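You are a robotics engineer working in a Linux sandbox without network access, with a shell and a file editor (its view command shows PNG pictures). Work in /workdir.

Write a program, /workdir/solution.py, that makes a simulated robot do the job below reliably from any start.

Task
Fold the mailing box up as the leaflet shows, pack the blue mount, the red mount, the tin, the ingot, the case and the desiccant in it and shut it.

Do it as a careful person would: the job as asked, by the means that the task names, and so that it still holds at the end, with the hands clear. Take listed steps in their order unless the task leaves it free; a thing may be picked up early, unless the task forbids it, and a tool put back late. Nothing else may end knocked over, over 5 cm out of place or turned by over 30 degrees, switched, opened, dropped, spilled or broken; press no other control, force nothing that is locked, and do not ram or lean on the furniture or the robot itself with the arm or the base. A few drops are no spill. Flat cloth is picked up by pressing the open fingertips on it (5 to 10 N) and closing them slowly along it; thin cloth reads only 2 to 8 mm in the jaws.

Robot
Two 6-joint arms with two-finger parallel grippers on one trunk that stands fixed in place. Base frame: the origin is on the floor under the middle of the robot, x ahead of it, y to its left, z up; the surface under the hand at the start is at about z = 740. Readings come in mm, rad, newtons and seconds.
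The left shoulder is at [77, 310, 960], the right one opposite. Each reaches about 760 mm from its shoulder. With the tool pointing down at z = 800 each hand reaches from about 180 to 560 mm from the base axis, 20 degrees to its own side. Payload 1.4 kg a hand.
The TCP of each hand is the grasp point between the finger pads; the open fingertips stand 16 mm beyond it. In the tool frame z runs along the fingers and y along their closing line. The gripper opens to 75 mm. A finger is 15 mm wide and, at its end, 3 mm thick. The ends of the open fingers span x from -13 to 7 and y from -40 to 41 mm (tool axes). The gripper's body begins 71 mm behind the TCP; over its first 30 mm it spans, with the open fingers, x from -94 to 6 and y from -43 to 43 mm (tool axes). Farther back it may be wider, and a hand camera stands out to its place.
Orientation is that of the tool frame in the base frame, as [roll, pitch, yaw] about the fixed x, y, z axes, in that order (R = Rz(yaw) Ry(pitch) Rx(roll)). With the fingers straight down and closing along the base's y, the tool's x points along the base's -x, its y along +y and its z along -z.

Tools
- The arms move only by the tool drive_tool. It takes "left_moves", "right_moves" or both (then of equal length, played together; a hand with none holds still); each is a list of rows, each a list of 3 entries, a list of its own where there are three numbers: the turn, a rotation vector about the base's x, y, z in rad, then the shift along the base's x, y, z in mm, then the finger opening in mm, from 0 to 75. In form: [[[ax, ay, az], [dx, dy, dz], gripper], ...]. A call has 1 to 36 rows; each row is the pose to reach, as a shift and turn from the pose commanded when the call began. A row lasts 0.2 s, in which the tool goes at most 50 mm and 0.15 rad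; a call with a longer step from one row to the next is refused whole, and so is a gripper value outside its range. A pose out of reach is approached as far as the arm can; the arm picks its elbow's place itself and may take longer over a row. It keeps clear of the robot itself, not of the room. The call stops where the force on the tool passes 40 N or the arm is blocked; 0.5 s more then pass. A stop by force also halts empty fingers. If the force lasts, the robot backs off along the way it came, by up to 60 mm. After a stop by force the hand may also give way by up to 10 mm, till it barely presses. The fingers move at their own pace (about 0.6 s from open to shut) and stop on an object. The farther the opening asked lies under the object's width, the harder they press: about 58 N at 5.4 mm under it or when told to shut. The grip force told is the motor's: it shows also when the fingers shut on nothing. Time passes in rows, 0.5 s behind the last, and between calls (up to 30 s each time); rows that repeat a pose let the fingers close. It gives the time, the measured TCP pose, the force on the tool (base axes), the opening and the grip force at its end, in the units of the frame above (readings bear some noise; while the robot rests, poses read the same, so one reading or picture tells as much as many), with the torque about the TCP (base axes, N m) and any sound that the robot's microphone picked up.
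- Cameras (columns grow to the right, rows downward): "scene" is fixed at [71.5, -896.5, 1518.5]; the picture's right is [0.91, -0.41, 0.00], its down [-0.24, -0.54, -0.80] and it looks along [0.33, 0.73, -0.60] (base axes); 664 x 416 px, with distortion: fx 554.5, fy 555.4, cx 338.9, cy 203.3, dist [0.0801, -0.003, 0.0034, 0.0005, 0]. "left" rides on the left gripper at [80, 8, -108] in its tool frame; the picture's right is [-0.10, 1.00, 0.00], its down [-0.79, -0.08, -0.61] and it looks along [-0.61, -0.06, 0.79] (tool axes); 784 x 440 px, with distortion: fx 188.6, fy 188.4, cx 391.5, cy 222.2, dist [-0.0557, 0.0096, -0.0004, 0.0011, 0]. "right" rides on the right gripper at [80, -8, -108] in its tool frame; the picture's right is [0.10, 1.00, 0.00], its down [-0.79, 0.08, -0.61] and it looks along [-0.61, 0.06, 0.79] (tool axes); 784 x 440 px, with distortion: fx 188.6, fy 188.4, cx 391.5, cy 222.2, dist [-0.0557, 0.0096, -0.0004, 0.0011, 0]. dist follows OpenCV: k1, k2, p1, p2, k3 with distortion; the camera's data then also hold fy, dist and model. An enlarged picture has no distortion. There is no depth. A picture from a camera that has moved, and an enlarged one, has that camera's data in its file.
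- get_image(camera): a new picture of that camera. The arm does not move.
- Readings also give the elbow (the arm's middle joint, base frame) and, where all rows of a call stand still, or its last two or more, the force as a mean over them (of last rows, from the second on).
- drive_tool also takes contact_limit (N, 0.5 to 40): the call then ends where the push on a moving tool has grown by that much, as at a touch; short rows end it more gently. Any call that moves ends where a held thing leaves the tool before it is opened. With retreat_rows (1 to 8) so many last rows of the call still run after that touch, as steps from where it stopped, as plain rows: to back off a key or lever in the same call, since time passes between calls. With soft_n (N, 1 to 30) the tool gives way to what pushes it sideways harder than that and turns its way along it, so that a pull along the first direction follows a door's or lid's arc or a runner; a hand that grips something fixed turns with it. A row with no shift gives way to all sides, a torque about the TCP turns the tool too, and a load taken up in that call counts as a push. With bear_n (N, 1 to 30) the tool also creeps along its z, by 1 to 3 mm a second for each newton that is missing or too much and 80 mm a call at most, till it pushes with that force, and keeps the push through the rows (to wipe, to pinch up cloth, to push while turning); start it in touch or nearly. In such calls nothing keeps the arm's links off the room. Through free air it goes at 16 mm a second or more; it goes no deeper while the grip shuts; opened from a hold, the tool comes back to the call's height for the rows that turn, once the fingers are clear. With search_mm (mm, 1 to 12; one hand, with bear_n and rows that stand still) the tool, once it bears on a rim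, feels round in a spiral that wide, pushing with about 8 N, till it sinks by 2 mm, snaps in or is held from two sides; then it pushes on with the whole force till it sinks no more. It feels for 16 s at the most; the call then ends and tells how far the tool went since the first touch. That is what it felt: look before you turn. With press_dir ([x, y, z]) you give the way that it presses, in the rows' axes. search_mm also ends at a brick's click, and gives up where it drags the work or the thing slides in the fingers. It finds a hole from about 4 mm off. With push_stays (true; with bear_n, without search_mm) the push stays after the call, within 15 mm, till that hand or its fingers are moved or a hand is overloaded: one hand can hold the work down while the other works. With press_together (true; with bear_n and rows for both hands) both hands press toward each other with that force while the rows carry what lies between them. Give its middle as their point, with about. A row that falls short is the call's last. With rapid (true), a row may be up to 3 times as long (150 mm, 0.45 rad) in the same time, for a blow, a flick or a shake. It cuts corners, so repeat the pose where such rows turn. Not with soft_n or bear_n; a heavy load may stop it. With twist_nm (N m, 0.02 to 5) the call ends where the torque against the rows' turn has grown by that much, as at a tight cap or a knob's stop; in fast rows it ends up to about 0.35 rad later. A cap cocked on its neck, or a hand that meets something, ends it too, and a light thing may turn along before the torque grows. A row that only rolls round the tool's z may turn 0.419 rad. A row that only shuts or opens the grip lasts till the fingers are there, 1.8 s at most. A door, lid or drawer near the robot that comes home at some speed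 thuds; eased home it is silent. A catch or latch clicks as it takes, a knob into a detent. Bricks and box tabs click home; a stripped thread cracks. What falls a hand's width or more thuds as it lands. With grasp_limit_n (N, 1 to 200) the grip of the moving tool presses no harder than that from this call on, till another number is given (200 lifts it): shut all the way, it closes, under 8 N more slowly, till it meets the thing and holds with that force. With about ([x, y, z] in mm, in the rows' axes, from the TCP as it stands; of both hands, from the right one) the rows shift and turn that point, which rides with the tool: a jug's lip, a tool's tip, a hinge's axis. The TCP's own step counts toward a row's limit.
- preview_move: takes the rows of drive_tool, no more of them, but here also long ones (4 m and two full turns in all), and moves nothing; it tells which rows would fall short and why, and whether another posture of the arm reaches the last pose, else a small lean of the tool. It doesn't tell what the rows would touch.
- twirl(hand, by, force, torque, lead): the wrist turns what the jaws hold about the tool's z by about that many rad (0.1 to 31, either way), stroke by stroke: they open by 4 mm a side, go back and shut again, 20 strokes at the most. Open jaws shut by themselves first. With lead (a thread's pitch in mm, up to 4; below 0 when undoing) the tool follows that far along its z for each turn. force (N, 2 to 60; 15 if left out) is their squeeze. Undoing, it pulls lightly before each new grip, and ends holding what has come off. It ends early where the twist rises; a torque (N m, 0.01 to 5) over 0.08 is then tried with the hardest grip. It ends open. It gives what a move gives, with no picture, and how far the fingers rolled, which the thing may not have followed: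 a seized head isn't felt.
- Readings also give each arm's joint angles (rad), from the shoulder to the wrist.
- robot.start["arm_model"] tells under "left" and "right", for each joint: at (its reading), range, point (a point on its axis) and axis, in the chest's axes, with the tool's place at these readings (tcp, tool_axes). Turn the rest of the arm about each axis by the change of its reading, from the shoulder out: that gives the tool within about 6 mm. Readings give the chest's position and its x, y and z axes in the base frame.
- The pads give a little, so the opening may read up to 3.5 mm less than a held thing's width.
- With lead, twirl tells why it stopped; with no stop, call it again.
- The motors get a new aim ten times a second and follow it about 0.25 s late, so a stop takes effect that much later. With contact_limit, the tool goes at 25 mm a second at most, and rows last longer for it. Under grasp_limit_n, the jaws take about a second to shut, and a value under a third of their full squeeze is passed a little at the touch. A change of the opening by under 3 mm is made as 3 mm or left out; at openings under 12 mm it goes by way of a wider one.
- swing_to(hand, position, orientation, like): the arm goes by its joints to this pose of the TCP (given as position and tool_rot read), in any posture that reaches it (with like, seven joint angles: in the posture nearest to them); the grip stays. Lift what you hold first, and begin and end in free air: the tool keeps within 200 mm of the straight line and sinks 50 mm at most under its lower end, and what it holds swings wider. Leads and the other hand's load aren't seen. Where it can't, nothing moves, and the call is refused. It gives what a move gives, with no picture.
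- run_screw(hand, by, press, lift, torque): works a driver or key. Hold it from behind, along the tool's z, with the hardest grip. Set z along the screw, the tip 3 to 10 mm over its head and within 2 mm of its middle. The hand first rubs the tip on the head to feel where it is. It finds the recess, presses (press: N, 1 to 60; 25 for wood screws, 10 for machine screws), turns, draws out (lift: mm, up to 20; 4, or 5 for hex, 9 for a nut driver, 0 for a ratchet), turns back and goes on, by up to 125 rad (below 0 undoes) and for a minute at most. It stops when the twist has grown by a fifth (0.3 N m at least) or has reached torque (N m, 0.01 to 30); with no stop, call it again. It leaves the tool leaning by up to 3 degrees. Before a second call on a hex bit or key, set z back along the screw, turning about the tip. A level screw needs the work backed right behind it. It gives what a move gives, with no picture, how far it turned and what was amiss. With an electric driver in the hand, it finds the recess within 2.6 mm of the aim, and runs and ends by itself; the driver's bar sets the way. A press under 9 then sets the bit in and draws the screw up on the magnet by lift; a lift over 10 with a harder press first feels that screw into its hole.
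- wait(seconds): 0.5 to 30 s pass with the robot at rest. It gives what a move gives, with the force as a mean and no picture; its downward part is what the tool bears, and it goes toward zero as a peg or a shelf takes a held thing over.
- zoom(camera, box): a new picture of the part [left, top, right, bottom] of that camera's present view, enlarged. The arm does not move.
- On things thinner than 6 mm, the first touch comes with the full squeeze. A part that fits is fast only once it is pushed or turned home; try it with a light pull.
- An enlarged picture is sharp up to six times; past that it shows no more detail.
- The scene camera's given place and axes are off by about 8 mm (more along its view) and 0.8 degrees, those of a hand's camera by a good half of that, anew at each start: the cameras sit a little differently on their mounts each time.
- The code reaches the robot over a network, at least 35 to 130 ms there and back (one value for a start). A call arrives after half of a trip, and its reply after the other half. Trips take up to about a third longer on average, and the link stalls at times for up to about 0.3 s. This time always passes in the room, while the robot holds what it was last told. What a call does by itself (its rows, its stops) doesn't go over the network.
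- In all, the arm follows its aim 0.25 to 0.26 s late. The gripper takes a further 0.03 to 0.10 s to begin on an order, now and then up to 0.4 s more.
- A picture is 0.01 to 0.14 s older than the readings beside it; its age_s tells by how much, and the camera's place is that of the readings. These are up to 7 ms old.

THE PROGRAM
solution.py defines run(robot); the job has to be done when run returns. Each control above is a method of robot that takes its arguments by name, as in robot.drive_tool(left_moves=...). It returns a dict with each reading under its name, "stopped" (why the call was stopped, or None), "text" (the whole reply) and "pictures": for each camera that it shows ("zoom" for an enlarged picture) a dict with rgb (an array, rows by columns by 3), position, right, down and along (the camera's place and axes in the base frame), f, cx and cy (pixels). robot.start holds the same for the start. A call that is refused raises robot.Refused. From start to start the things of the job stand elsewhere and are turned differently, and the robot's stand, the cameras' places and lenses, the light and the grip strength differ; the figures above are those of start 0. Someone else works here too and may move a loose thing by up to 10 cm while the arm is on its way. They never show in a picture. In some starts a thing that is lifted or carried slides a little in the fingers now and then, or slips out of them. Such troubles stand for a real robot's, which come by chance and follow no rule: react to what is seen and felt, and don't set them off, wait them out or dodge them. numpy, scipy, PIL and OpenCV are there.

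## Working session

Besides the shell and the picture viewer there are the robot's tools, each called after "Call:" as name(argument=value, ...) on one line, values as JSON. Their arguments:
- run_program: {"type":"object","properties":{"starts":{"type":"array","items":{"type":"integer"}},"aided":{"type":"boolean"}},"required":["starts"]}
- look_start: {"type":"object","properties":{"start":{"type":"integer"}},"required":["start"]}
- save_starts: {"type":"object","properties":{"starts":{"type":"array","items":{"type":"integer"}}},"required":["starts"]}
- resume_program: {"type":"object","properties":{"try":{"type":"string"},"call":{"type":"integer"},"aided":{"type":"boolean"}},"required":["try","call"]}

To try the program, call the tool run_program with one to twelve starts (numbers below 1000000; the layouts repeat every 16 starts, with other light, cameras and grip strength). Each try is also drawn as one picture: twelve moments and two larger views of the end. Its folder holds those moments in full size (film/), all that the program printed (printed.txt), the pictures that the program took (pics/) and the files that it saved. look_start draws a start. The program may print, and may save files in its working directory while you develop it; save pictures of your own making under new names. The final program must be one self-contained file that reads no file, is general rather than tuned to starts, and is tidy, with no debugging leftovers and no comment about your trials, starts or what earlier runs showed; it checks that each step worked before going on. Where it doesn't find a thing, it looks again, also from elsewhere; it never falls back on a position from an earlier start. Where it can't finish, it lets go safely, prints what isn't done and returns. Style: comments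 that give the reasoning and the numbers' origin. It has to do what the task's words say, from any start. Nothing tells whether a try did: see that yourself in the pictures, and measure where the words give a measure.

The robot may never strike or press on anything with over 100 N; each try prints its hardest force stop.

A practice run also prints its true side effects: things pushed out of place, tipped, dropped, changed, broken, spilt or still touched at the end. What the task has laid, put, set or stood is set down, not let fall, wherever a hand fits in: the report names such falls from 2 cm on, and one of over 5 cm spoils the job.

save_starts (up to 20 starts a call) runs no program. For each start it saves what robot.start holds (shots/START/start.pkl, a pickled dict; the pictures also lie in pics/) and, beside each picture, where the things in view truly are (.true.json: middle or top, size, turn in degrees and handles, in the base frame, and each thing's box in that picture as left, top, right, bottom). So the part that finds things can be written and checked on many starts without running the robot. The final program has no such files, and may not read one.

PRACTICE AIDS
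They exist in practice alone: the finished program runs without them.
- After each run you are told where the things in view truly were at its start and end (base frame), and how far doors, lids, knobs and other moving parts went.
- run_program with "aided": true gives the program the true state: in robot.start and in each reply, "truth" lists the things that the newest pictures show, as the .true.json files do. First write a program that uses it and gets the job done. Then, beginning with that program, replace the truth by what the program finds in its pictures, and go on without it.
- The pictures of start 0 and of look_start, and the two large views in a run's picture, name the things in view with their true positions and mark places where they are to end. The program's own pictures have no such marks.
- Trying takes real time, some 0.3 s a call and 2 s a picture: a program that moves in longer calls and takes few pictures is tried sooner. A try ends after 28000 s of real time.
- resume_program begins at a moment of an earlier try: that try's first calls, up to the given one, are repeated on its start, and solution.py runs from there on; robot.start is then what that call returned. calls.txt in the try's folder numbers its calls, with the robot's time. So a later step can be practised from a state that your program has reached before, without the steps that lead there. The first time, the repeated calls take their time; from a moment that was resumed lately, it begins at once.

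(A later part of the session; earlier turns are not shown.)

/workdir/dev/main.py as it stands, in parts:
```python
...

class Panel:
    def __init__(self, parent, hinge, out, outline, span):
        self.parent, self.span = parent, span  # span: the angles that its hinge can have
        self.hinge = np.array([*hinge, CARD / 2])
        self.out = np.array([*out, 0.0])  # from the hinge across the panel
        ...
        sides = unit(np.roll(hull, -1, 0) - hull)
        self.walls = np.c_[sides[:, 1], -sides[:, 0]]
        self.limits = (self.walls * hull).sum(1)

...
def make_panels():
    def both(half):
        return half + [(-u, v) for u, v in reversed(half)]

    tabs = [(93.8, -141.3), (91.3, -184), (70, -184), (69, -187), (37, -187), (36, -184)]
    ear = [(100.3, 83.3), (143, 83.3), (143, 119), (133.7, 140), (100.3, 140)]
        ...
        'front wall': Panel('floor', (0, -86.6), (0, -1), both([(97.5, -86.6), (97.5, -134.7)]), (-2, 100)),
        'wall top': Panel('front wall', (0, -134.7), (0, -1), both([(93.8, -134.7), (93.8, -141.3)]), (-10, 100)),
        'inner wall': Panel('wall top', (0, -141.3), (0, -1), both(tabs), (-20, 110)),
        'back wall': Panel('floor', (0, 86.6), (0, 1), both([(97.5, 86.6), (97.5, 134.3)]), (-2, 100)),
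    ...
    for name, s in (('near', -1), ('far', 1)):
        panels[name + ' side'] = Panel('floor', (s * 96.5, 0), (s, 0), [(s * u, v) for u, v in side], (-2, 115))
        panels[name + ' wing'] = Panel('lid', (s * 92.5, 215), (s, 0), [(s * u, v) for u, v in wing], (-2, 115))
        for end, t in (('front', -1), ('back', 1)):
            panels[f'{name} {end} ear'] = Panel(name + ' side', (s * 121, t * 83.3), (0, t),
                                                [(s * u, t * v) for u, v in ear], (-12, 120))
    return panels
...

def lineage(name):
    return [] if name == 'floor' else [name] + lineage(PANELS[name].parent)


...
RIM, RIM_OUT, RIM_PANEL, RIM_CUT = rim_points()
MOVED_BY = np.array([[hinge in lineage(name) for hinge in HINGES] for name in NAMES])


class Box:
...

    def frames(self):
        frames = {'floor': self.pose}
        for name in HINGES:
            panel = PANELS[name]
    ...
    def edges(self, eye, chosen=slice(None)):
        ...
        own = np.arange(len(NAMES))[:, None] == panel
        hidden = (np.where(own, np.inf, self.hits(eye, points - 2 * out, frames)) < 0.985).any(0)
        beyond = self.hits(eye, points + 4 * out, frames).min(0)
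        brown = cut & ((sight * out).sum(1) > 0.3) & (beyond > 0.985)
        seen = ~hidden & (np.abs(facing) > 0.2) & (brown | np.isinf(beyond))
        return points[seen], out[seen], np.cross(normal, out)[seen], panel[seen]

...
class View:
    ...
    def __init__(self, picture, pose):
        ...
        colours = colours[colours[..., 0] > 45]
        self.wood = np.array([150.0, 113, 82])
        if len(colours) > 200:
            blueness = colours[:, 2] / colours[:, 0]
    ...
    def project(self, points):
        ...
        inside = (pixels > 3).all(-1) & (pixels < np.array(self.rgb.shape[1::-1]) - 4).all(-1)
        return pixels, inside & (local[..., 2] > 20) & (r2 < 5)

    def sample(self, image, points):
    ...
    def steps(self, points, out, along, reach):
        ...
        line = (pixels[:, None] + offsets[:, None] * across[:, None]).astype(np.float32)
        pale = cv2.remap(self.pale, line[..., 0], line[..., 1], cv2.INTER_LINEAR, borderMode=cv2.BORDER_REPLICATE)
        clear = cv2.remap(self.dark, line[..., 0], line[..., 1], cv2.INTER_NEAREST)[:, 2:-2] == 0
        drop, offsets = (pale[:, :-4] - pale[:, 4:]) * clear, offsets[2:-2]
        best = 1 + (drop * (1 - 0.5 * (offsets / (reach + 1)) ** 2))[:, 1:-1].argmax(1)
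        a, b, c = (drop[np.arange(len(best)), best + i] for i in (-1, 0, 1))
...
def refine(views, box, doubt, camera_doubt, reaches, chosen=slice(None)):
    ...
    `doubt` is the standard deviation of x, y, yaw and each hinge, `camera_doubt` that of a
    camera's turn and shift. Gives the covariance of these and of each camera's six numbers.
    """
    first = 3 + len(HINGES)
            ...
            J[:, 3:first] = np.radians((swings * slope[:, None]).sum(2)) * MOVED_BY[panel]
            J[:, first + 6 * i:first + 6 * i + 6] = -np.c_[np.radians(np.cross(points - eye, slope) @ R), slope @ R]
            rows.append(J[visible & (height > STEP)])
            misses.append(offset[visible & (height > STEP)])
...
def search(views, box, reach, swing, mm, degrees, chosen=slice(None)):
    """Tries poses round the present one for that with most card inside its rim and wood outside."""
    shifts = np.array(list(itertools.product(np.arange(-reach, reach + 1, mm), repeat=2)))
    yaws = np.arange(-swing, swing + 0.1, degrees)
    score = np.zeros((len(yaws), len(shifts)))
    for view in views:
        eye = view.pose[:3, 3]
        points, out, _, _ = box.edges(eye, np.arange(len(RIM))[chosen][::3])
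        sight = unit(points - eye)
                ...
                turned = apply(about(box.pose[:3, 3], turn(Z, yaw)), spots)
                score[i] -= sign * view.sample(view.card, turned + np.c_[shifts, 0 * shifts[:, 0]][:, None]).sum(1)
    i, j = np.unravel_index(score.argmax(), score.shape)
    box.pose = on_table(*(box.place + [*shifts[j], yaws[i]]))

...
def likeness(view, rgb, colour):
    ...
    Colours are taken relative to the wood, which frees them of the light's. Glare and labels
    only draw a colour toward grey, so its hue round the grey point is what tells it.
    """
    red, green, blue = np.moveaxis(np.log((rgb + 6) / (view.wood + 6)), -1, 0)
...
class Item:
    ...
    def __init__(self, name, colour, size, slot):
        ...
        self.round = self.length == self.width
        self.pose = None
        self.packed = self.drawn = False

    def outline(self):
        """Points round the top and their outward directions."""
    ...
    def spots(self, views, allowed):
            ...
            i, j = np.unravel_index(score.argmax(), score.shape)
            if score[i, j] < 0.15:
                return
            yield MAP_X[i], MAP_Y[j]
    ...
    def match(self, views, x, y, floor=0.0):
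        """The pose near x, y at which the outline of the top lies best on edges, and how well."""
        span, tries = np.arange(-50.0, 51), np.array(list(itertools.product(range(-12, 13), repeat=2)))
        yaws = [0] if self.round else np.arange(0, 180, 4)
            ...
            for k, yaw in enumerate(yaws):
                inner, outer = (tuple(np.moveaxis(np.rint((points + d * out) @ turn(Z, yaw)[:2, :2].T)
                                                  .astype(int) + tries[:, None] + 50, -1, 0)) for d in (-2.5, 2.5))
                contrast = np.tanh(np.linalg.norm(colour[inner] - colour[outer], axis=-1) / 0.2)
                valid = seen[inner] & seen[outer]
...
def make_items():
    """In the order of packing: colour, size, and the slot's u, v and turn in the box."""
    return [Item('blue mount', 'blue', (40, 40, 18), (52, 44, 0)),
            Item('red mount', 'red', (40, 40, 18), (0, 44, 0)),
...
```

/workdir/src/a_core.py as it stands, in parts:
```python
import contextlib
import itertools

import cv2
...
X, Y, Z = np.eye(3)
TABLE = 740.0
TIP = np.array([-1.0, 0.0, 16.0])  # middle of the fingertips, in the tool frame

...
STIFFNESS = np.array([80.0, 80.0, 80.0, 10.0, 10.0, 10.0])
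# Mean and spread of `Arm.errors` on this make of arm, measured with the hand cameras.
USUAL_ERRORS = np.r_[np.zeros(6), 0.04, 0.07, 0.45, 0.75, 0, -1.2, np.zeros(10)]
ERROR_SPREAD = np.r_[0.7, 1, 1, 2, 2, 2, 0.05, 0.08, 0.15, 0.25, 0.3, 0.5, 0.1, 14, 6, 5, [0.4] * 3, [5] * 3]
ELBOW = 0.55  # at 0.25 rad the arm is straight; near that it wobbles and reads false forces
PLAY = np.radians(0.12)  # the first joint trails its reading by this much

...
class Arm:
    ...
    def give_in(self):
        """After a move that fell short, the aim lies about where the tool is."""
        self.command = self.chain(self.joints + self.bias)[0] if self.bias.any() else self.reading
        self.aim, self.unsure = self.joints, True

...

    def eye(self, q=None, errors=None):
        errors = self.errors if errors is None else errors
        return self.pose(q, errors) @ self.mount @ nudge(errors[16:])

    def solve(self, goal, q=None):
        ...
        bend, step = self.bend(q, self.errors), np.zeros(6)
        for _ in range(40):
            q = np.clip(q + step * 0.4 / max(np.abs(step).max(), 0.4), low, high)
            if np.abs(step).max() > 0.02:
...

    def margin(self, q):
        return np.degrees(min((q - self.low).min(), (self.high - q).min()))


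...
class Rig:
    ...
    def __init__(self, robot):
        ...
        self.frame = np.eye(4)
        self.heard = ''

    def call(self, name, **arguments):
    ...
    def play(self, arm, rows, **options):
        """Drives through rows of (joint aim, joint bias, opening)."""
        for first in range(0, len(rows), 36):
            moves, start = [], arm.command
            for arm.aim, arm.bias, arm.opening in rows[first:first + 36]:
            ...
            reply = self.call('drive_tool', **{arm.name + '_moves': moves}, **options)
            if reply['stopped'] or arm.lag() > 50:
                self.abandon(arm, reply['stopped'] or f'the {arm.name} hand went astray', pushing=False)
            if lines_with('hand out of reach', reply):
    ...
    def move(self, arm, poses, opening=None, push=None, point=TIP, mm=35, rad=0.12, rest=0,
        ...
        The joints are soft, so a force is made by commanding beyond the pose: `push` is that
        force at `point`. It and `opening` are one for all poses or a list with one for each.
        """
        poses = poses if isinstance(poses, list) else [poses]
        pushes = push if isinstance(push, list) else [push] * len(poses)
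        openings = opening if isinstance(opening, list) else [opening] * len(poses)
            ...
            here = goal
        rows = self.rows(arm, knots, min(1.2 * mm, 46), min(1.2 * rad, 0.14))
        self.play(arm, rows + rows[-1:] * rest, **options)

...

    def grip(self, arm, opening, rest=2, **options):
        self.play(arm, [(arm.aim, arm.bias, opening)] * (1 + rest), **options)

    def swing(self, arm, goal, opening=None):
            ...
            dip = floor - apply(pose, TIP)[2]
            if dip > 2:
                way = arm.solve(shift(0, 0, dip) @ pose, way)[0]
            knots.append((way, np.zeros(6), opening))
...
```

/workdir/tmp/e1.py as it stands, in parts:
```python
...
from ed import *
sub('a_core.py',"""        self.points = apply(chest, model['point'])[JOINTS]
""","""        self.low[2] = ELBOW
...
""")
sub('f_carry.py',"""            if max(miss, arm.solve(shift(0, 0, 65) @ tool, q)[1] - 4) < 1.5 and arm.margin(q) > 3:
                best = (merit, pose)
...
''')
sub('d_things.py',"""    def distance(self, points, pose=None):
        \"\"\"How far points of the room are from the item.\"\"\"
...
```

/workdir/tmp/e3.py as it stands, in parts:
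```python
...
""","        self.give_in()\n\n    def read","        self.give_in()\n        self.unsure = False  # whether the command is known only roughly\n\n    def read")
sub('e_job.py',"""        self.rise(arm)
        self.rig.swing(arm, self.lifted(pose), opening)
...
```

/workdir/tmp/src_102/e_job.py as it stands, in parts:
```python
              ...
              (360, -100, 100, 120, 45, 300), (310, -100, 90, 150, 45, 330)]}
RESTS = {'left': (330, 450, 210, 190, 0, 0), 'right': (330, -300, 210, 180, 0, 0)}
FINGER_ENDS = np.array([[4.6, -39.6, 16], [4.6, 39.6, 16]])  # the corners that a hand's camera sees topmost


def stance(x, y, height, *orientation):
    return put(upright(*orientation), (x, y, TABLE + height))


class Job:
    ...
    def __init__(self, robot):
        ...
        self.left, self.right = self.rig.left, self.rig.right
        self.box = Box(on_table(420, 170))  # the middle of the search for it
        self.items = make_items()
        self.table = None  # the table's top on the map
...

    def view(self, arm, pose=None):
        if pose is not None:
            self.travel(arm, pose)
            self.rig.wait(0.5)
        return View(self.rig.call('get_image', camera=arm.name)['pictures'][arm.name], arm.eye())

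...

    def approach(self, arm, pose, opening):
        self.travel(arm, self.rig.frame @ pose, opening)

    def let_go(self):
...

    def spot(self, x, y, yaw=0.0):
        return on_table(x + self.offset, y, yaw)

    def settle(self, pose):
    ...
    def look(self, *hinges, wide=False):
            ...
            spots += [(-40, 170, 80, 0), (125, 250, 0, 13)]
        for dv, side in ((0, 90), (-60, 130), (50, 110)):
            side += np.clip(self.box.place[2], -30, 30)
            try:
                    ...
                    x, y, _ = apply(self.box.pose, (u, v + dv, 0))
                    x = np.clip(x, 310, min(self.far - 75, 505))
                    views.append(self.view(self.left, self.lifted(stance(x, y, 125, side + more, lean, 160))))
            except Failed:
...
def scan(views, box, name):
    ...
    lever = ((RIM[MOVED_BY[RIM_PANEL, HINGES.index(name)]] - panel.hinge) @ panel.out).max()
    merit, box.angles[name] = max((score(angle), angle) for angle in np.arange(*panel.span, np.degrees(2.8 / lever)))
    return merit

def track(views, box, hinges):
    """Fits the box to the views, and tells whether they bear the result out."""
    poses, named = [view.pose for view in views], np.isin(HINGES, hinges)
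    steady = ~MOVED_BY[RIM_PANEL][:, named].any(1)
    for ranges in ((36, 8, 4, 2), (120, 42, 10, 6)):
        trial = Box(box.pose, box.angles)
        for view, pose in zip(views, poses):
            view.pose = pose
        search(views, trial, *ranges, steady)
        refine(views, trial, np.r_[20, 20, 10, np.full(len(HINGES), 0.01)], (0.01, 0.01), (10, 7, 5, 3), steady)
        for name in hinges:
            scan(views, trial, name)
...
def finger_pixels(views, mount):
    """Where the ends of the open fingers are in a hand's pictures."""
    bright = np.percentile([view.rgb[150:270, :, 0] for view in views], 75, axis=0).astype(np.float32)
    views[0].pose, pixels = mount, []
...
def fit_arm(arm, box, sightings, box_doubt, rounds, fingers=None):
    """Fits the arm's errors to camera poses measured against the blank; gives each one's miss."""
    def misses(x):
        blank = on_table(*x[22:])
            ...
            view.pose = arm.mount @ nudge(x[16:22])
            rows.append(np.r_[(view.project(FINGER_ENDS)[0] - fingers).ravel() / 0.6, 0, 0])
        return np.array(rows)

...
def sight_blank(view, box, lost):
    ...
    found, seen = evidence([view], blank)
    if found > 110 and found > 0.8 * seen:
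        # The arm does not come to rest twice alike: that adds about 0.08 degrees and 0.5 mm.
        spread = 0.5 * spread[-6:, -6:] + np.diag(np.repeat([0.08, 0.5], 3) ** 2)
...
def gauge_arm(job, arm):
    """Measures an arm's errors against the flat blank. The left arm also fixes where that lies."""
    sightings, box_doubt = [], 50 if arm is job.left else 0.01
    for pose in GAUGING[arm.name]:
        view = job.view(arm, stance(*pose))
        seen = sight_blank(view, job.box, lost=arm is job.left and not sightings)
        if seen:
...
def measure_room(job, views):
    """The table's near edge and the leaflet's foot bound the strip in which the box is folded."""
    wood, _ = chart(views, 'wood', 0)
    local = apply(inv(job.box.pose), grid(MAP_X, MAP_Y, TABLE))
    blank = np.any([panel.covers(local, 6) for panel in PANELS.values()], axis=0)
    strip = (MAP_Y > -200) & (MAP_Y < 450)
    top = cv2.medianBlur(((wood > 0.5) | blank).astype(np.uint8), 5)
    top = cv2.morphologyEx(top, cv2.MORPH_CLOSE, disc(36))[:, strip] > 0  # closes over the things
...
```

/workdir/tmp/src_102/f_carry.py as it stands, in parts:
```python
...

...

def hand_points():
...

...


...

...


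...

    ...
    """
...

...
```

View /workdir/start0/pics/000_scene.png

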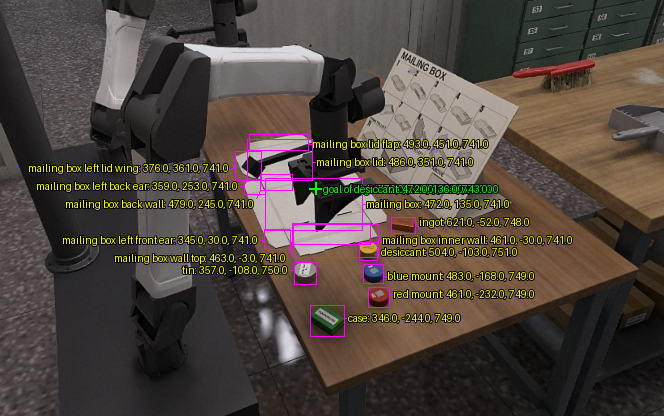

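View /workdir/tmp/leaflet.png

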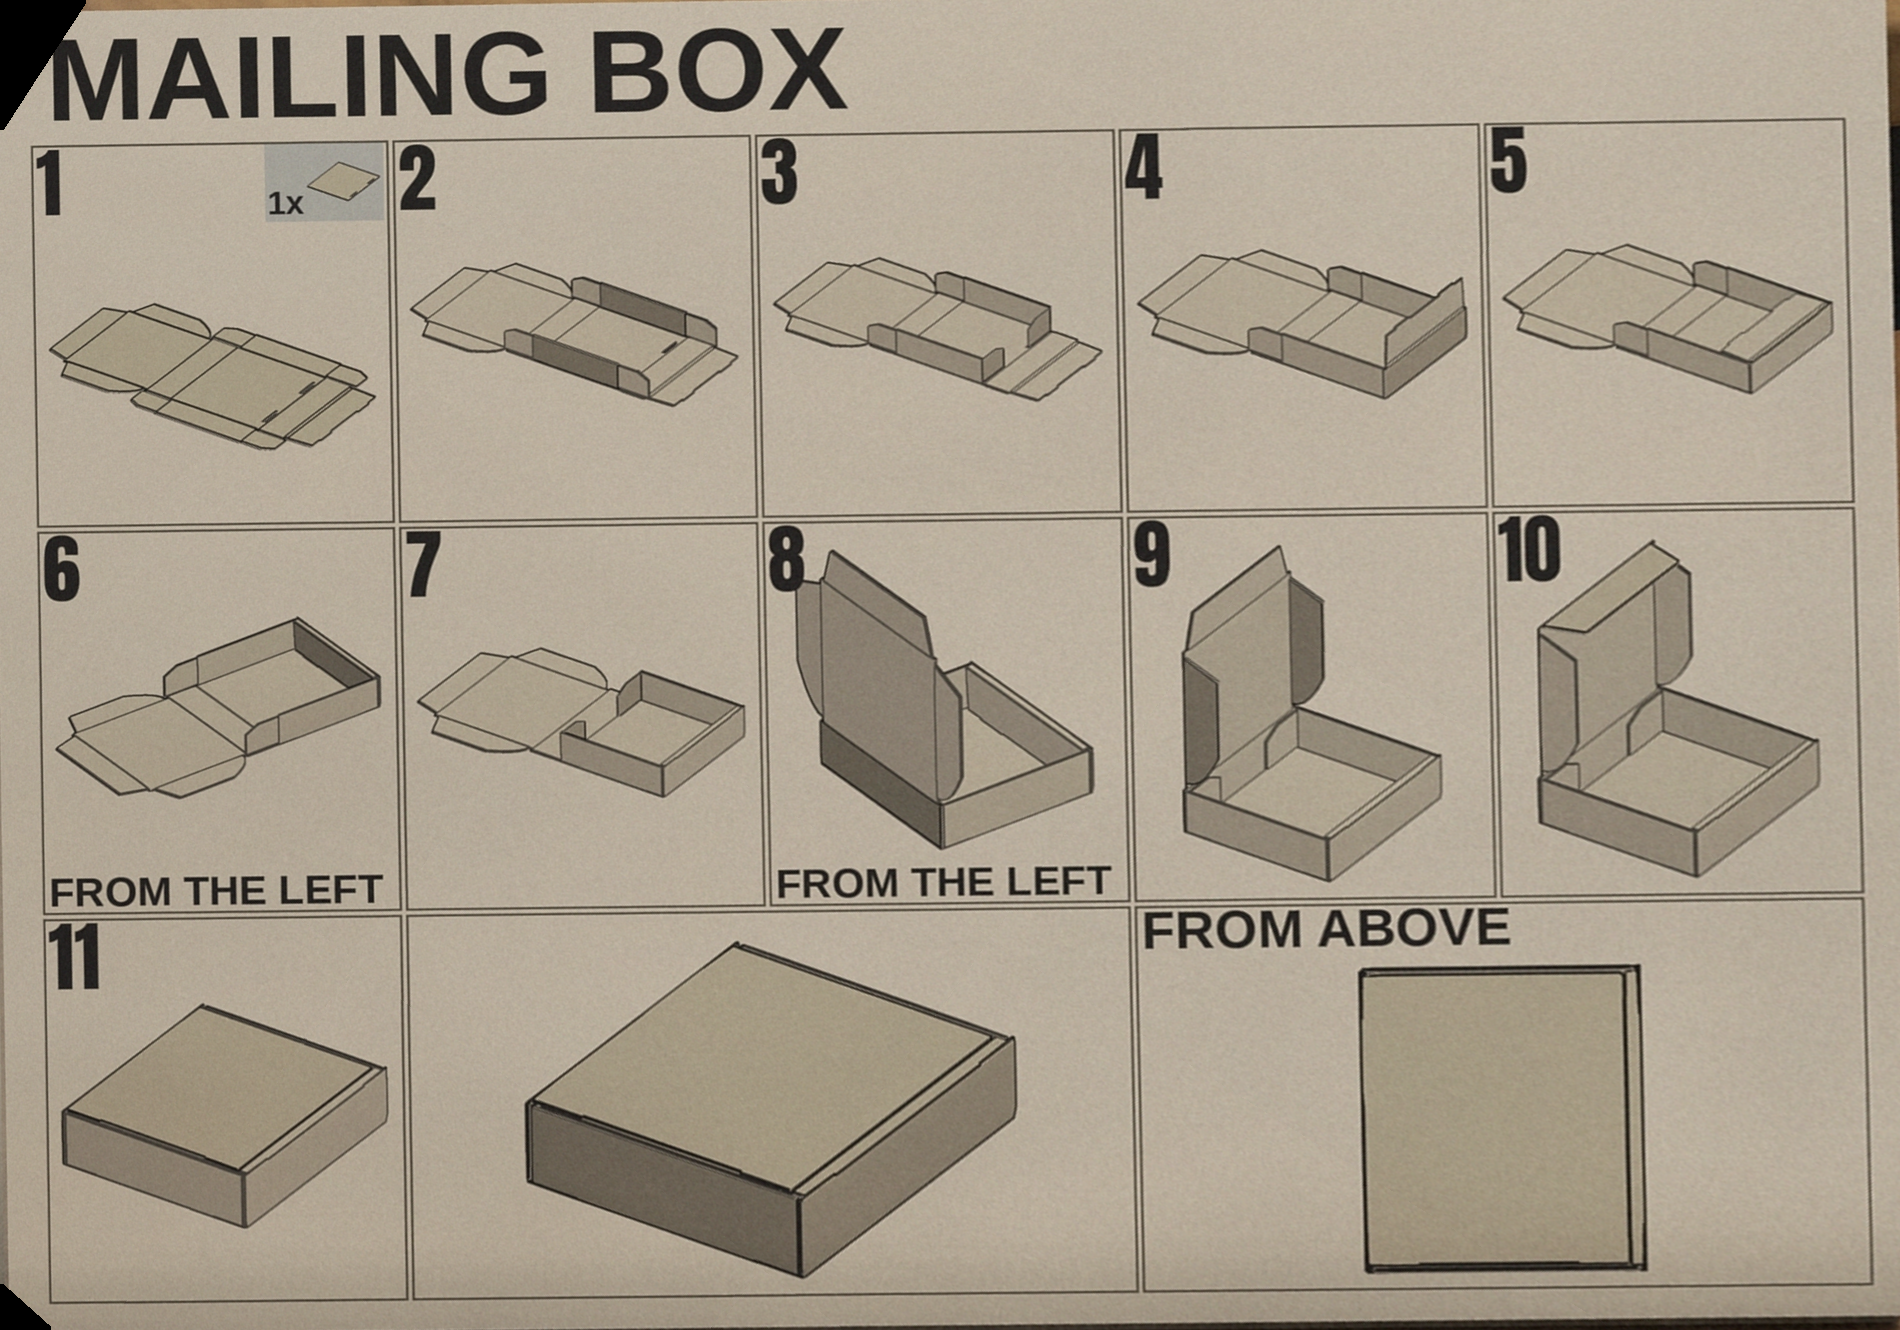

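```bash
cd /workdir && cp dev/main.py tmp/main_pre_tidy.py && python3 - <<'E'
import sys; sys.path.insert(0,'dev')
from ed import *
sub('a_core.py',
'import contextlib\nimport itertools\n','''"""Folds a mailing box from its flat blank, packs six things in it and shuts it.

The order is the leaflet's: sides, front ears, front wall (rolled over the ears till its tabs
click), back ears, back wall, the lid's wings, its flap, and, once the things are in, the lid.

- The arms' readings are some degrees off. The flat blank is a target of known shape, so both arms
  are first gauged against it, which brings the fingertips to within about 2 mm.
- The box is modelled as hinged panels and fitted to the hand cameras' pictures after each action.
  An action is repeated till the pictures show its hinges at the angles that they should have.
- Card springs back, so a crease is bent far past its angle and held there for some seconds.
- The joints are soft and there is no force sensor, so a push is made by commanding beyond the pose.
"""
import contextlib
import itertools
''',
"TABLE = 740.0\n","TABLE = 740.0  # the height of its top\n",
"# Mean and spread of `Arm.errors` on this make of arm, measured with the hand cameras.\n",
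"# Mean and spread of `Arm.errors` on this make of arm, measured with the hand cameras. They only\n# steady the fit in `fit_arm`.\n",
"PLAY = np.radians(0.12)  # the first joint trails its reading by this much","PLAY = np.radians(0.12)  # the first joint's backlash: it trails its reading by this much",
"        self.command = self.chain(self.joints + self.bias)[0] if self.bias.any() else self.reading\n","        self.command = self.chain(self.joints + self.bias)[0] if self.bias.any() else self.reading\n",
"    def eye(self, q=None, errors=None):\n","    def eye(self, q=None, errors=None):\n        \"\"\"The true pose of the hand's camera.\"\"\"\n",
"        for _ in range(40):\n            q = np.clip","        for _ in range(40):  # damped Newton steps of 0.4 rad at most\n            q = np.clip",
"    def margin(self, q):\n","    def margin(self, q):\n        \"\"\"How many degrees the nearest joint has left to its end.\"\"\"\n",
"        self.heard = ''\n","        self.heard = ''  # what the microphone has picked up\n",
"        for first in range(0, len(rows), 36):\n","        for first in range(0, len(rows), 36):  # the most that one call takes\n",
"            if reply['stopped'] or arm.lag() > 50:\n","            if reply['stopped'] or arm.lag() > 50:  # four times what friction explains\n",
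"""        force at `point`. It and `opening` are one for all poses or a list with one for each.
""","""        force at `point`. It and `opening` are one for all poses or a list with one for each.
        `mm` and `rad` set the length of a row and so the speed, `rest` adds rows at the end, and
        `slack` is by how many mm the way may lie out of reach.
""",
"        rows = self.rows(arm, knots, min(1.2 * mm, 46), min(1.2 * rad, 0.14))\n","        rows = self.rows(arm, knots, min(1.2 * mm, 46), min(1.2 * rad, 0.14))  # under 50 mm and 0.15 rad\n",
"    def grip(self, arm, opening, rest=2, **options):\n","    def grip(self, arm, opening, rest=2, **options):\n        \"\"\"Moves the fingers alone; a push that is on stays on.\"\"\"\n",
"            if dip > 2:\n","            if dip > 2:  # the arc must not sink under its ends\n",
)
sub('b_box.py',
"""class Panel:
    def __init__""",'''class Panel:
    """A flat part of the blank, hinged to its parent."""

    def __init__''',
"        self.walls = np.c_[sides[:, 1], -sides[:, 0]]\n","        self.walls = np.c_[sides[:, 1], -sides[:, 0]]  # outward normals of the convex outline\n",
"    def both(half):\n","    def both(half):  # the blank is symmetric in u\n",
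"""        'inner wall': Panel(""","""        'inner wall': Panel(""",
"        'wall top': Panel('front wall', (0, -134.7), (0, -1), both([(93.8, -134.7), (93.8, -141.3)]), (-10, 100)),\n",
"        'wall top': Panel('front wall', (0, -134.7), (0, -1), both(top), (-10, 100)),\n",
"    tabs = [","    top = [(93.8, -134.7), (93.8, -141.3)]\n    tabs = [",
"""        panels[name + ' side'] = Panel('floor', (s * 96.5, 0), (s, 0), [(s * u, v) for u, v in side], (-2, 115))
        panels[name + ' wing'] = Panel('lid', (s * 92.5, 215), (s, 0), [(s * u, v) for u, v in wing], (-2, 115))
""","""        panels[name + ' side'] = Panel('floor', (s * 96.5, 0), (s, 0), np.multiply(side, (s, 1)), (-2, 115))
        panels[name + ' wing'] = Panel('lid', (s * 92.5, 215), (s, 0), np.multiply(wing, (s, 1)), (-2, 115))
""",
"[(s * u, t * v) for u, v in ear], (-12, 120))","np.multiply(ear, (s, t)), (-12, 120))",
"def lineage(name):\n","def lineage(name):\n    \"\"\"The hinges between a panel and the floor.\"\"\"\n",
"MOVED_BY = np.array([[hinge in lineage(name) for hinge in HINGES] for name in NAMES])\n","MOVED_BY = np.array([[hinge in lineage(name) for hinge in HINGES] for name in NAMES])  # panel by hinge\n",
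"    def frames(self):\n","    def frames(self):\n        \"\"\"For each panel, what takes its points from the flat blank to the base frame.\"\"\"\n",
"        hidden = (np.where(own","        # Sight lines to 2 mm inside and 4 mm outside the rim tell what lies before and beyond it.\n        hidden = (np.where(own",
"        seen = ~hidden & (np.abs(facing) > 0.2) & (brown | np.isinf(beyond))\n","        seen = ~hidden & (np.abs(facing) > 0.2) & (brown | np.isinf(beyond))  # 0.2: not edge on\n",
)
sub('c_sight.py',
"        self.wood = np.array([150.0, 113, 82])\n","        self.wood = np.array([150.0, 113, 82])  # its colour in white light, where too little is seen\n",
"        return pixels, inside & (local[..., 2] > 20) & (r2 < 5)\n","        return pixels, inside & (local[..., 2] > 20) & (r2 < 5)  # the lens model holds no farther out\n",
"""        pale = cv2.remap(self.pale, line[..., 0], line[..., 1], cv2.INTER_LINEAR, borderMode=cv2.BORDER_REPLICATE)
        clear = cv2.remap(self.dark, line[..., 0], line[..., 1], cv2.INTER_NEAREST)[:, 2:-2] == 0
        drop, offsets = (pale[:, :-4] - pale[:, 4:]) * clear, offsets[2:-2]
""","""        columns, rows = line[..., 0], line[..., 1]
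        pale = cv2.remap(self.pale, columns, rows, cv2.INTER_LINEAR, borderMode=cv2.BORDER_REPLICATE)
        clear = cv2.remap(self.dark, columns, rows, cv2.INTER_NEAREST)[:, 2:-2] == 0
        drop, offsets = (pale[:, :-4] - pale[:, 4:]) * clear, offsets[2:-2]
        # The highest step wins, near ones being favoured; a parabola places it between the samples.
""",
"""            J[:, first + 6 * i:first + 6 * i + 6] = -np.c_[np.radians(np.cross(points - eye, slope) @ R), slope @ R]
""","""            own = slice(first + 6 * i, first + 6 * i + 6)
            J[:, own] = -np.c_[np.radians(np.cross(points - eye, slope) @ R), slope @ R]
""",
"""    camera's turn and shift. Gives the covariance of these and of each camera's six numbers.
""","""    camera's turn and shift. `reaches` tells for each round how many pixels off an edge is sought.
    Gives the covariance of the box's numbers and of each camera's six.
""",
"""    \"\"\"Tries poses round the present one for that with most card inside its rim and wood outside.\"\"\"
    shifts = np.array(list(itertools.product(np.arange(-reach, reach + 1, mm), repeat=2)))
""","""    \"\"\"Tries poses round the present one for that with most card inside its rim and wood outside.

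    They lie up to `reach` mm and `swing` degrees off, in steps of `mm` and `degrees`.
    \"\"\"
    span = np.arange(-reach, reach + 1, mm)
    shifts = grid(span, span, 0).reshape(-1, 3)
""",
"view.sample(view.card, turned + np.c_[shifts, 0 * shifts[:, 0]][:, None]).sum(1)","view.sample(view.card, turned + shifts[:, None]).sum(1)",
"[*shifts[j], yaws[i]]","[*shifts[j, :2], yaws[i]]",
)
sub('d_things.py',
"""    only draw a colour toward grey, so its hue round the grey point is what tells it.
""","""    only draw a colour toward grey, so its hue round the grey point is what tells it. Grey lies
    at (-0.23, 0.23) from the wood; the hues and limits are those of the things' own pixels.
""",
"""        self.pose = None
        self.packed = self.drawn = False
""","""        self.pose = None
        self.packed = False
        self.drawn = False  # whether it has been drawn nearer
""",
"            if score[i, j] < 0.15:\n","            if score[i, j] < 0.15:  # 1 would be a full patch on bare table\n",
"""        \"\"\"The pose near x, y at which the outline of the top lies best on edges, and how well.\"\"\"
""","""        \"\"\"The pose within 12 mm of x, y at which the outline of the top lies best on edges.

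        Also gives how well it does: an item in full view makes about 0.7 to 0.9, bare table 0.2.
        \"\"\"
""",
"""                inner, outer = (tuple(np.moveaxis(np.rint((points + d * out) @ turn(Z, yaw)[:2, :2].T)
                                                  .astype(int) + tries[:, None] + 50, -1, 0)) for d in (-2.5, 2.5))
""","""                inner, outer = cells(-2.5, yaw), cells(2.5, yaw)
""",
"""        span, tries = np.arange(-50.0, 51)""","""        def cells(beyond, yaw):
            \"\"\"For each place that is tried, the cells of a 1 mm grid that lie along the outline.\"\"\"
            ring = np.rint((points + beyond * out) @ turn(Z, yaw)[:2, :2].T).astype(int)
            return tuple(np.moveaxis(ring + tries[:, None] + 50, -1, 0))

        span, tries = np.arange(-50.0, 51)""",
"""    \"\"\"In the order of packing: colour, size, and the slot's u, v and turn in the box.\"\"\"
""","""    \"\"\"In the task's order: colour, size as measured in pictures, and a slot's u, v and turn.

    The slots lie in two rows, and leave room for a finger beside each thing.
    \"\"\"
""",
)
E
python3 dev/build.py && python3 -c "
import sys; sys.path.insert(0,'dev'); import main"; grep -h PLACED runs/102_*/log.txt | awk '{print $NF}' | sort -n | awk '{a[NR]=$1} END{print a[1],a[int(NR/2)],a[NR]}'; cat dev/off.py dev/lk.py
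```

```text
0.67 0.89 0.96
import sys,glob,pickle,json
sys.path.insert(0,'/workdir/dev')
import main
from main import *
from draw import *
np.set_printoptions(precision=1,suppress=True,linewidth=200)
def ck(run,name): return pickle.load(open(sorted(glob.glob(f'/workdir/runs/{run}/ck_{name}*.pkl'))[-1],'rb'))
def pic(f):
    p=json.load(open(f[:-4]+'.json'));p['rgb']=cv2.imread(f)[...,::-1];return p
def view_of(arm,f):
    p=pic(f);M=camera_pose(p)@inv(arm.mount);e=arm.errors;arm.errors=0*e;q,m=arm.solve(M);arm.errors=e
    return View(p,arm.eye(q))
"""lk.py run look...: draws the fit and the truth"""
from off import *
TRUE={n:'mailing box '+n.replace('near','left').replace('far','right').replace('wing','lid wing').replace('flap','lid flap') for n in HINGES}
def load(f):
    vs,pose,ang,hinges,now=pickle.load(open(f,'rb'))
    return [View(p,M) for p,M in vs],Box(pose,ang),hinges,now
if __name__=='__main__':
    ims=[]
    for a in sys.argv[1:]:
        run,n=a.split(':');views,box,hinges,now=load(f'/workdir/runs/{run}/looks/{int(n):04d}.pkl')
        print('prior',box.place,{k:round(v) for k,v in box.angles.items() if abs(v)>2})
        ok=main.track(views,box,hinges)
        print(ok,box.place,{k:(round(v),now.get(TRUE[k],{}).get('now')) for k,v in box.angles.items() if abs(v)>2 or k in hinges})
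        ims+=[draw(v,box,txt=a)[40:700,200:1400] for v in views]
    sheet(ims,2,900)
```

```bash
cd /workdir/dev && python3 - <<'E'
from lk import *
q=[]
for run in ('102_start161','102_start165','102_start171'):
    f=sorted(glob.glob(f'/workdir/runs/{run}/looks/*.pkl'))[-4]
    views,box,h,now=load(f)
    for it in make_items():
        q.append(round(it.match(views,380,-130)[1],2))
print(q)
E
cd /workdir && python3 - <<'E'
import sys; sys.path.insert(0,'dev')
from ed import *
sub('c_sight.py',"# its colour in white light, where too little is seen","# its usual colour, for views that show too little")
sub('d_things.py',"Also gives how well it does: an item in full view makes about 0.7 to 0.9, bare table 0.2.","Also gives how well it does, from 0 to 1: an item in full view makes 0.7 or more.")
sub('e_job.py',
"RESTS = {'left': (330, 450, 210, 190, 0, 0), 'right': (330, -300, 210, 180, 0, 0)}\n",
"RESTS = {'left': (330, 450, 210, 190, 0, 0), 'right': (330, -300, 210, 180, 0, 0)}  # out of the other's way\n",
"def stance(x, y, height, *orientation):\n","def stance(x, y, height, *orientation):\n    \"\"\"The tool pose of such a row.\"\"\"\n",
"        self.box = Box(on_table(420, 170))  # the middle of the search for it\n","        self.box = Box(on_table(420, 170))  # before the left arm; only the middle of the search for it\n",
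"    def view(self, arm, pose=None):\n        if pose is not None:\n            self.travel(arm, pose)\n            self.rig.wait(0.5)\n",
"    def view(self, arm, pose):\n        \"\"\"A picture from a pose, taken at rest: it is up to 0.14 s older than the readings.\"\"\"\n        self.travel(arm, pose)\n        self.rig.wait(0.5)\n",
"    def approach(self, arm, pose, opening):\n","    def approach(self, arm, pose, opening):\n        \"\"\"Goes over the box to a pose of the box frame.\"\"\"\n",
"    def spot(self, x, y, yaw=0.0):\n","    def spot(self, x, y, yaw=0.0):\n        \"\"\"A pose for the box. Those that the steps name keep the wrists inside their ranges.\"\"\"\n",
"        for dv, side in ((0, 90), (-60, 130), (50, 110)):\n","        for dv, side in ((0, 90), (-60, 130), (50, 110)):  # from elsewhere, if it is not made out\n",
"""                    x = np.clip(x, 310, min(self.far - 75, 505))
""","""                    x = np.clip(x, 310, min(self.far - 75, 505))  # between the robot and the leaflet
""",
"""    merit, box.angles[name] = max((score(angle), angle) for angle in np.arange(*panel.span, np.degrees(2.8 / lever)))
""","""    angles = np.arange(*panel.span, np.degrees(2.8 / lever))  # 2.8 mm apart at the farthest edge
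    merit, box.angles[name] = max((score(angle), angle) for angle in angles)
""",
"""    \"\"\"Fits the box to the views, and tells whether they bear the result out.\"\"\"
""","""    \"\"\"Fits the box to the views, and tells whether they bear the result out.

    The panels that have kept their angles give the pose, and then the named hinges are scanned.
    A true fit has nine in ten rim points on an edge, so three in four are asked for.
    \"\"\"
""",
"    for ranges in ((36, 8, 4, 2), (120, 42, 10, 6)):\n","    for ranges in ((36, 8, 4, 2), (120, 42, 10, 6)):  # as it slides in work; as someone may move it\n",
"""        refine(views, trial, np.r_[20, 20, 10, np.full(len(HINGES), 0.01)], (0.01, 0.01), (10, 7, 5, 3), steady)
""","""        refine(views, trial, np.r_[20, 20, 10, [0.01] * len(HINGES)], (0.01, 0.01), (10, 7, 5, 3), steady)
""",
"""    \"\"\"Where the ends of the open fingers are in a hand's pictures.\"\"\"
""","""    \"\"\"Where the ends of the open fingers are in a hand's pictures: dark in all of them.

    They tell how the camera sits on the hand. Each is sought within 22 pixels of its nominal place.
    \"\"\"
""",
"""    \"\"\"Fits the arm's errors to camera poses measured against the blank; gives each one's miss.\"\"\"
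""","""    \"\"\"Fits the arm's errors, and the blank's place, to camera poses measured against the blank.

    Gives each pose's miss in standard deviations; those that miss by much count for little.
    \"\"\"
""",
"            rows.append(np.r_[(view.project(FINGER_ENDS)[0] - fingers).ravel() / 0.6, 0, 0])\n",
"            rows.append(np.r_[(view.project(FINGER_ENDS)[0] - fingers).ravel() / 0.6, 0, 0])  # pixels\n",
"    if found > 110 and found > 0.8 * seen:\n","    if found > 110 and found > 0.8 * seen:  # the points are 5 mm apart: that is a third of the outline\n",
"""    \"\"\"Measures an arm's errors against the flat blank. The left arm also fixes where that lies.\"\"\"
""","""    \"\"\"Measures an arm's errors against the flat blank. The left arm also fixes where that lies.

    Gives the views, or None if too few of them agree.
    \"\"\"
""",
"    middle = np.searchsorted(MAP_X, 420)\n","    middle = np.searchsorted(MAP_X, 420)  # from here the top is followed outward, till the leaflet hides it\n",
)
sub('f_carry.py',
"SURVEY = [","# Rows as in GAUGING. The right hand's views cover the table wherever that hand can reach.\nSURVEY = [",
"GRIP_HEIGHT = 6.0  # of the fingertips over the underside of what they hold","GRIP_HEIGHT = 6.0  # of the fingertips over the underside of what they hold: three times their error",
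"""    \"\"\"Points on the shut fingers and on the rest of the hand, and which way each moves on opening.\"\"\"
""","""    \"\"\"Points on the shut fingers and on the rest of the hand, and which way each moves on opening.

    The sizes of the fingers' ends, the body and the camera are given; the taper is from pictures.
    \"\"\"
""",
"""    one = np.vstack([block((np.interp(-z, [-16, 5, 35, 62], [-7, -22, -45, -88]), 0, z),
                           (6, np.interp(-z, [-16, -3, 3, 15, 30, 50], [3, 6, 8, 12, 18, 26]), z + 0.1), 12)[::2]
                     for z in np.linspace(16, -66, 12)])
""","""    def slab(z):
        back = np.interp(-z, [-16, 5, 35, 62], [-7, -22, -45, -88])
        thickness = np.interp(-z, [-16, -3, 3, 15, 30, 50], [3, 6, 8, 12, 18, 26])
        return block((back, 0, z), (6, thickness, z + 0.1), 12)[::2]

    one = np.vstack([slab(z) for z in np.linspace(16, -66, 12)])
""",
"""    return np.vstack([one, one * (1, -1, 1), body]), np.r_[np.ones(len(one)), -np.ones(len(one)), np.zeros(len(body))]
""","""    return np.vstack([one, one * (1, -1, 1), body]), np.repeat([1, -1, 0], [len(one), len(one), len(body)])
""",
"""    deck = 186 + max(job.right.errors[13], 0)  # the robot's front; it keeps its readings clear of that
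    gaps = [z[HAND[:, 2] < -25].min() - TABLE - 8, np.maximum(x - deck, z - 905)[z > 830].min(initial=99),
            np.maximum(job.far + 0.2 * (z - TABLE) - x, job.leaflet_end - y).min() - 15]
""","""    deck = 186 + max(job.right.errors[13], 0)  # the robot's front; it keeps its readings clear of that
    gaps = [z[HAND[:, 2] < -25].min() - TABLE - 8,  # the table, for all but the fingers' ends
            np.maximum(x - deck, z - 905)[z > 830].min(initial=99),
            np.maximum(job.far + 0.2 * (z - TABLE) - x, job.leaflet_end - y).min() - 15]  # it leans back
""",
"""    \"\"\"Finds the six things and the table's top.\"\"\"
""","""    \"\"\"Finds the things that are not packed yet, and the table's top.\"\"\"
""",
"""    wood, _ = chart(views, 'wood', 0)
    if job.table is None:
        top = cv2.morphologyEx((wood > 0.5).astype(np.uint8), cv2.MORPH_OPEN, disc(9))
        job.table = cv2.morphologyEx(top, cv2.MORPH_CLOSE, disc(70)) > 0
    missing = [item for item in reversed(sorted(job.items, key=lambda item: item.colour != 'silver'))
               if not item.packed and not item.find(views, possible(job, item))]
    if missing:
""","""    if job.table is None:
        wood, _ = chart(views, 'wood', 0)
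        top = cv2.morphologyEx((wood > 0.5).astype(np.uint8), cv2.MORPH_OPEN, disc(9))
        job.table = cv2.morphologyEx(top, cv2.MORPH_CLOSE, disc(70)) > 0  # closes over the things
    # The tin comes last, when the places of the others are known.
    missing = [item for item in sorted(job.items, key=lambda item: item.colour == 'silver')
               if not item.packed and not item.find(views, possible(job, item))]
    if missing:  # it is looked for again from other places
""",
"""    others = [other.distance(points) > 12 for other in job.items if other is not item and other.pose is not None]
""","""    others = [other.distance(points) > 12 for other in job.items
              if other is not item and other.pose is not None]
""",
"""    \"\"\"Of the item's poses, that at which the right hand is best off: its merit and the pose.\"\"\"
""","""    \"\"\"Of the item's poses, that at which the right hand is best off: its merit and the pose.

    Merit is the hand's room in mm, 9 being ample, less what is awkward about the posture. The
    wrist rolls some 115 degrees each way, and the hand has to get 65 mm above the grasp.
    \"\"\"
""",
"""            merit -= 5 * sum(np.abs(tool - other).max() < 8 and gap(tool, other)[1] < 0.12 for other in job.misses)
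""","""            merit -= 5 * sum(np.abs(tool - miss).max() < 8 and gap(tool, miss)[1] < 0.12
                             for miss in job.misses)
""".replace('miss).max','tried).max').replace('tool, miss)','tool, tried)').replace('for miss in','for tried in'),
"def alike(item, pose):\n","def alike(item, pose):\n    \"\"\"The poses in which an item looks the same.\"\"\"\n",
"        if best[0] > 18 - abs(lean) / 8:\n","        if best[0] > 18 - abs(lean) / 8:  # the most that a grasp of this lean could have\n",
"""    \"\"\"Looks for the item again from over a grasp, and tells whether it is still there.\"\"\"
""","""    \"\"\"Looks for the item again from over a grasp, and tells whether it is still there.

    Someone may have moved it meanwhile. The fingers have 10 mm to spare on each side, so the
    planned grasp holds for a shift of 8 mm, or a turn of 13 degrees.
    \"\"\"
""",
"""    It is carried low, so that it would not fall far, and only raised to pass the box's walls.
""","""    It is carried low, so that it would not fall far: 34 mm clears the other things (22 mm), and
    only the box's walls (50 mm) call for more.
""",
"    rig.steer(arm, shift(0, 0, 24) @ leave)\n","    rig.steer(arm, shift(0, 0, 24) @ leave)  # takes out the friction's lag, just over the neighbours\n",
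"""    R = max((upright(home + side, 54, home) for side in (90, -90)), key=lambda R: room(job, on_top(R), 0, item))
""","""    R = max((upright(home + side, 54, home) for side in (90, -90)),
            key=lambda R: room(job, on_top(R), 0, item))
""",
"""        return abs(arm.width - width) < 6
""","""        return abs(arm.width - width) < 6  # the pads give by up to 3.5 mm
""",
"""    if np.linalg.norm((item.pose[:3, 3] - arm.points[0])[:2]) > 620 and (not plan or merit < 2 and not item.drawn):
""","""    far = np.linalg.norm((item.pose[:3, 3] - arm.points[0])[:2]) > 620  # where the arm is nearly straight
    if far and (not plan or (merit < 2 and not item.drawn)):
""",
"        rig.grip(arm, 0, 3, grasp_limit_n=30)\n","        rig.grip(arm, 0, 3, grasp_limit_n=30)  # half of the full squeeze is ample for things this light\n",
"""    \"\"\"Whether things at these points would be met by the blank or by the hands that fold it.\"\"\"
    x, y = points[..., 0] - job.offset, points[..., 1]
    met = (y > -140) & (x > 250) & (x < 555)
    for pose in sweep:
        local = apply(inv(pose), points)
        met |= (np.abs(local[..., 0]) < 180) & (local[..., 1] > -175) | (np.abs(local[..., 0]) < 130) & (local[..., 1] > -225)
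""","""    \"\"\"Whether things at these points would be met by the blank or by the hands that fold it.

    The limits round the blank's poses in `sweep` are its outline and 35 mm for a thing's size.
    \"\"\"
    x, y = points[..., 0] - job.offset, points[..., 1]
    met = (y > -140) & (x > 250) & (x < 555)  # where the right hand works on the front wall
    for pose in sweep:
        u, v, _ = np.moveaxis(apply(inv(pose), points), -1, 0)
        met |= ((np.abs(u) < 180) & (v > -175)) | ((np.abs(u) < 130) & (v > -225))
""",
"""    \"\"\"Free places for an item, the handiest first.\"\"\"
""","""    \"\"\"Free places for an item, the handiest first, each as the poses that it may have there.

    Best are those 260 to 440 mm from the shoulder, with room for the open hand and off the edge.
    \"\"\"
""",
"""            yield alike(item, on_table(MAP_X[i], MAP_Y[j], facing)) + alike(item, on_table(MAP_X[i], MAP_Y[j], facing + 90)) * (not item.round)
""","""            yield [pose for more in ((0,) if item.round else (0, 90))
                   for pose in alike(item, on_table(MAP_X[i], MAP_Y[j], facing + more))]
""",
"    drawn = shift(*lack(job)) @ job.box.pose\n","    drawn = shift(*lack(job)) @ job.box.pose  # the blank's way is that of the next two steps\n",
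)
E
python3 dev/build.py && python3 -c "
import sys; sys.path.insert(0,'dev'); import main
print(main.RIM_CUT.sum(), len(main.RIM))"; grep -n 'job.view(\|self.view(' src/*.py | cut -c1-140;  grep -h 'LOOK' runs/102_*/log.txt | grep True | python3 -c "
import sys,re,numpy as np
r=[]
for l in sys.stdin:
    a=re.search(r'ev \[ *(\S+) +(\S+?) *\]',l); r.append(float(a.group(1))/float(a.group(2)))
print(np.percentile(r,[0,1,5,25,50]))"
```

```text
[np.float64(0.15), np.float64(0.15), np.float64(0.14), np.float64(0.2), np.float64(0.19), np.float64(0.24), np.float64(0.06), np.float64(0.06), np.float64(0.06), np.float64(0.06), np.float64(0.07), np.float64(0.06), np.float64(0.05), np.float64(0.05), np.float64(0.06), np.float64(0.09), np.float64(0.07), np.float64(0.05)]
400 1160
src/e_job.py:103:                    views.append(self.view(self.left, self.lifted(stance(x, y, 125, side + more, lean, 160))))
src/e_job.py:216:        view = job.view(arm, stance(*pose))
src/f_carry.py:51:    views = [job.view(job.right, stance(*pose)) for pose in SURVEY]
src/f_carry.py:60:        views += [job.view(job.right, stance(x + 30, y + 70, 150, 180, lean, side))
src/f_carry.py:131:    views = [job.view(job.right, shift(0, 0, 75) @ tool @ shift(-25, 0, 0))]
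[0.80895062 0.82740616 0.85416145 0.90590228 0.94001976]
```

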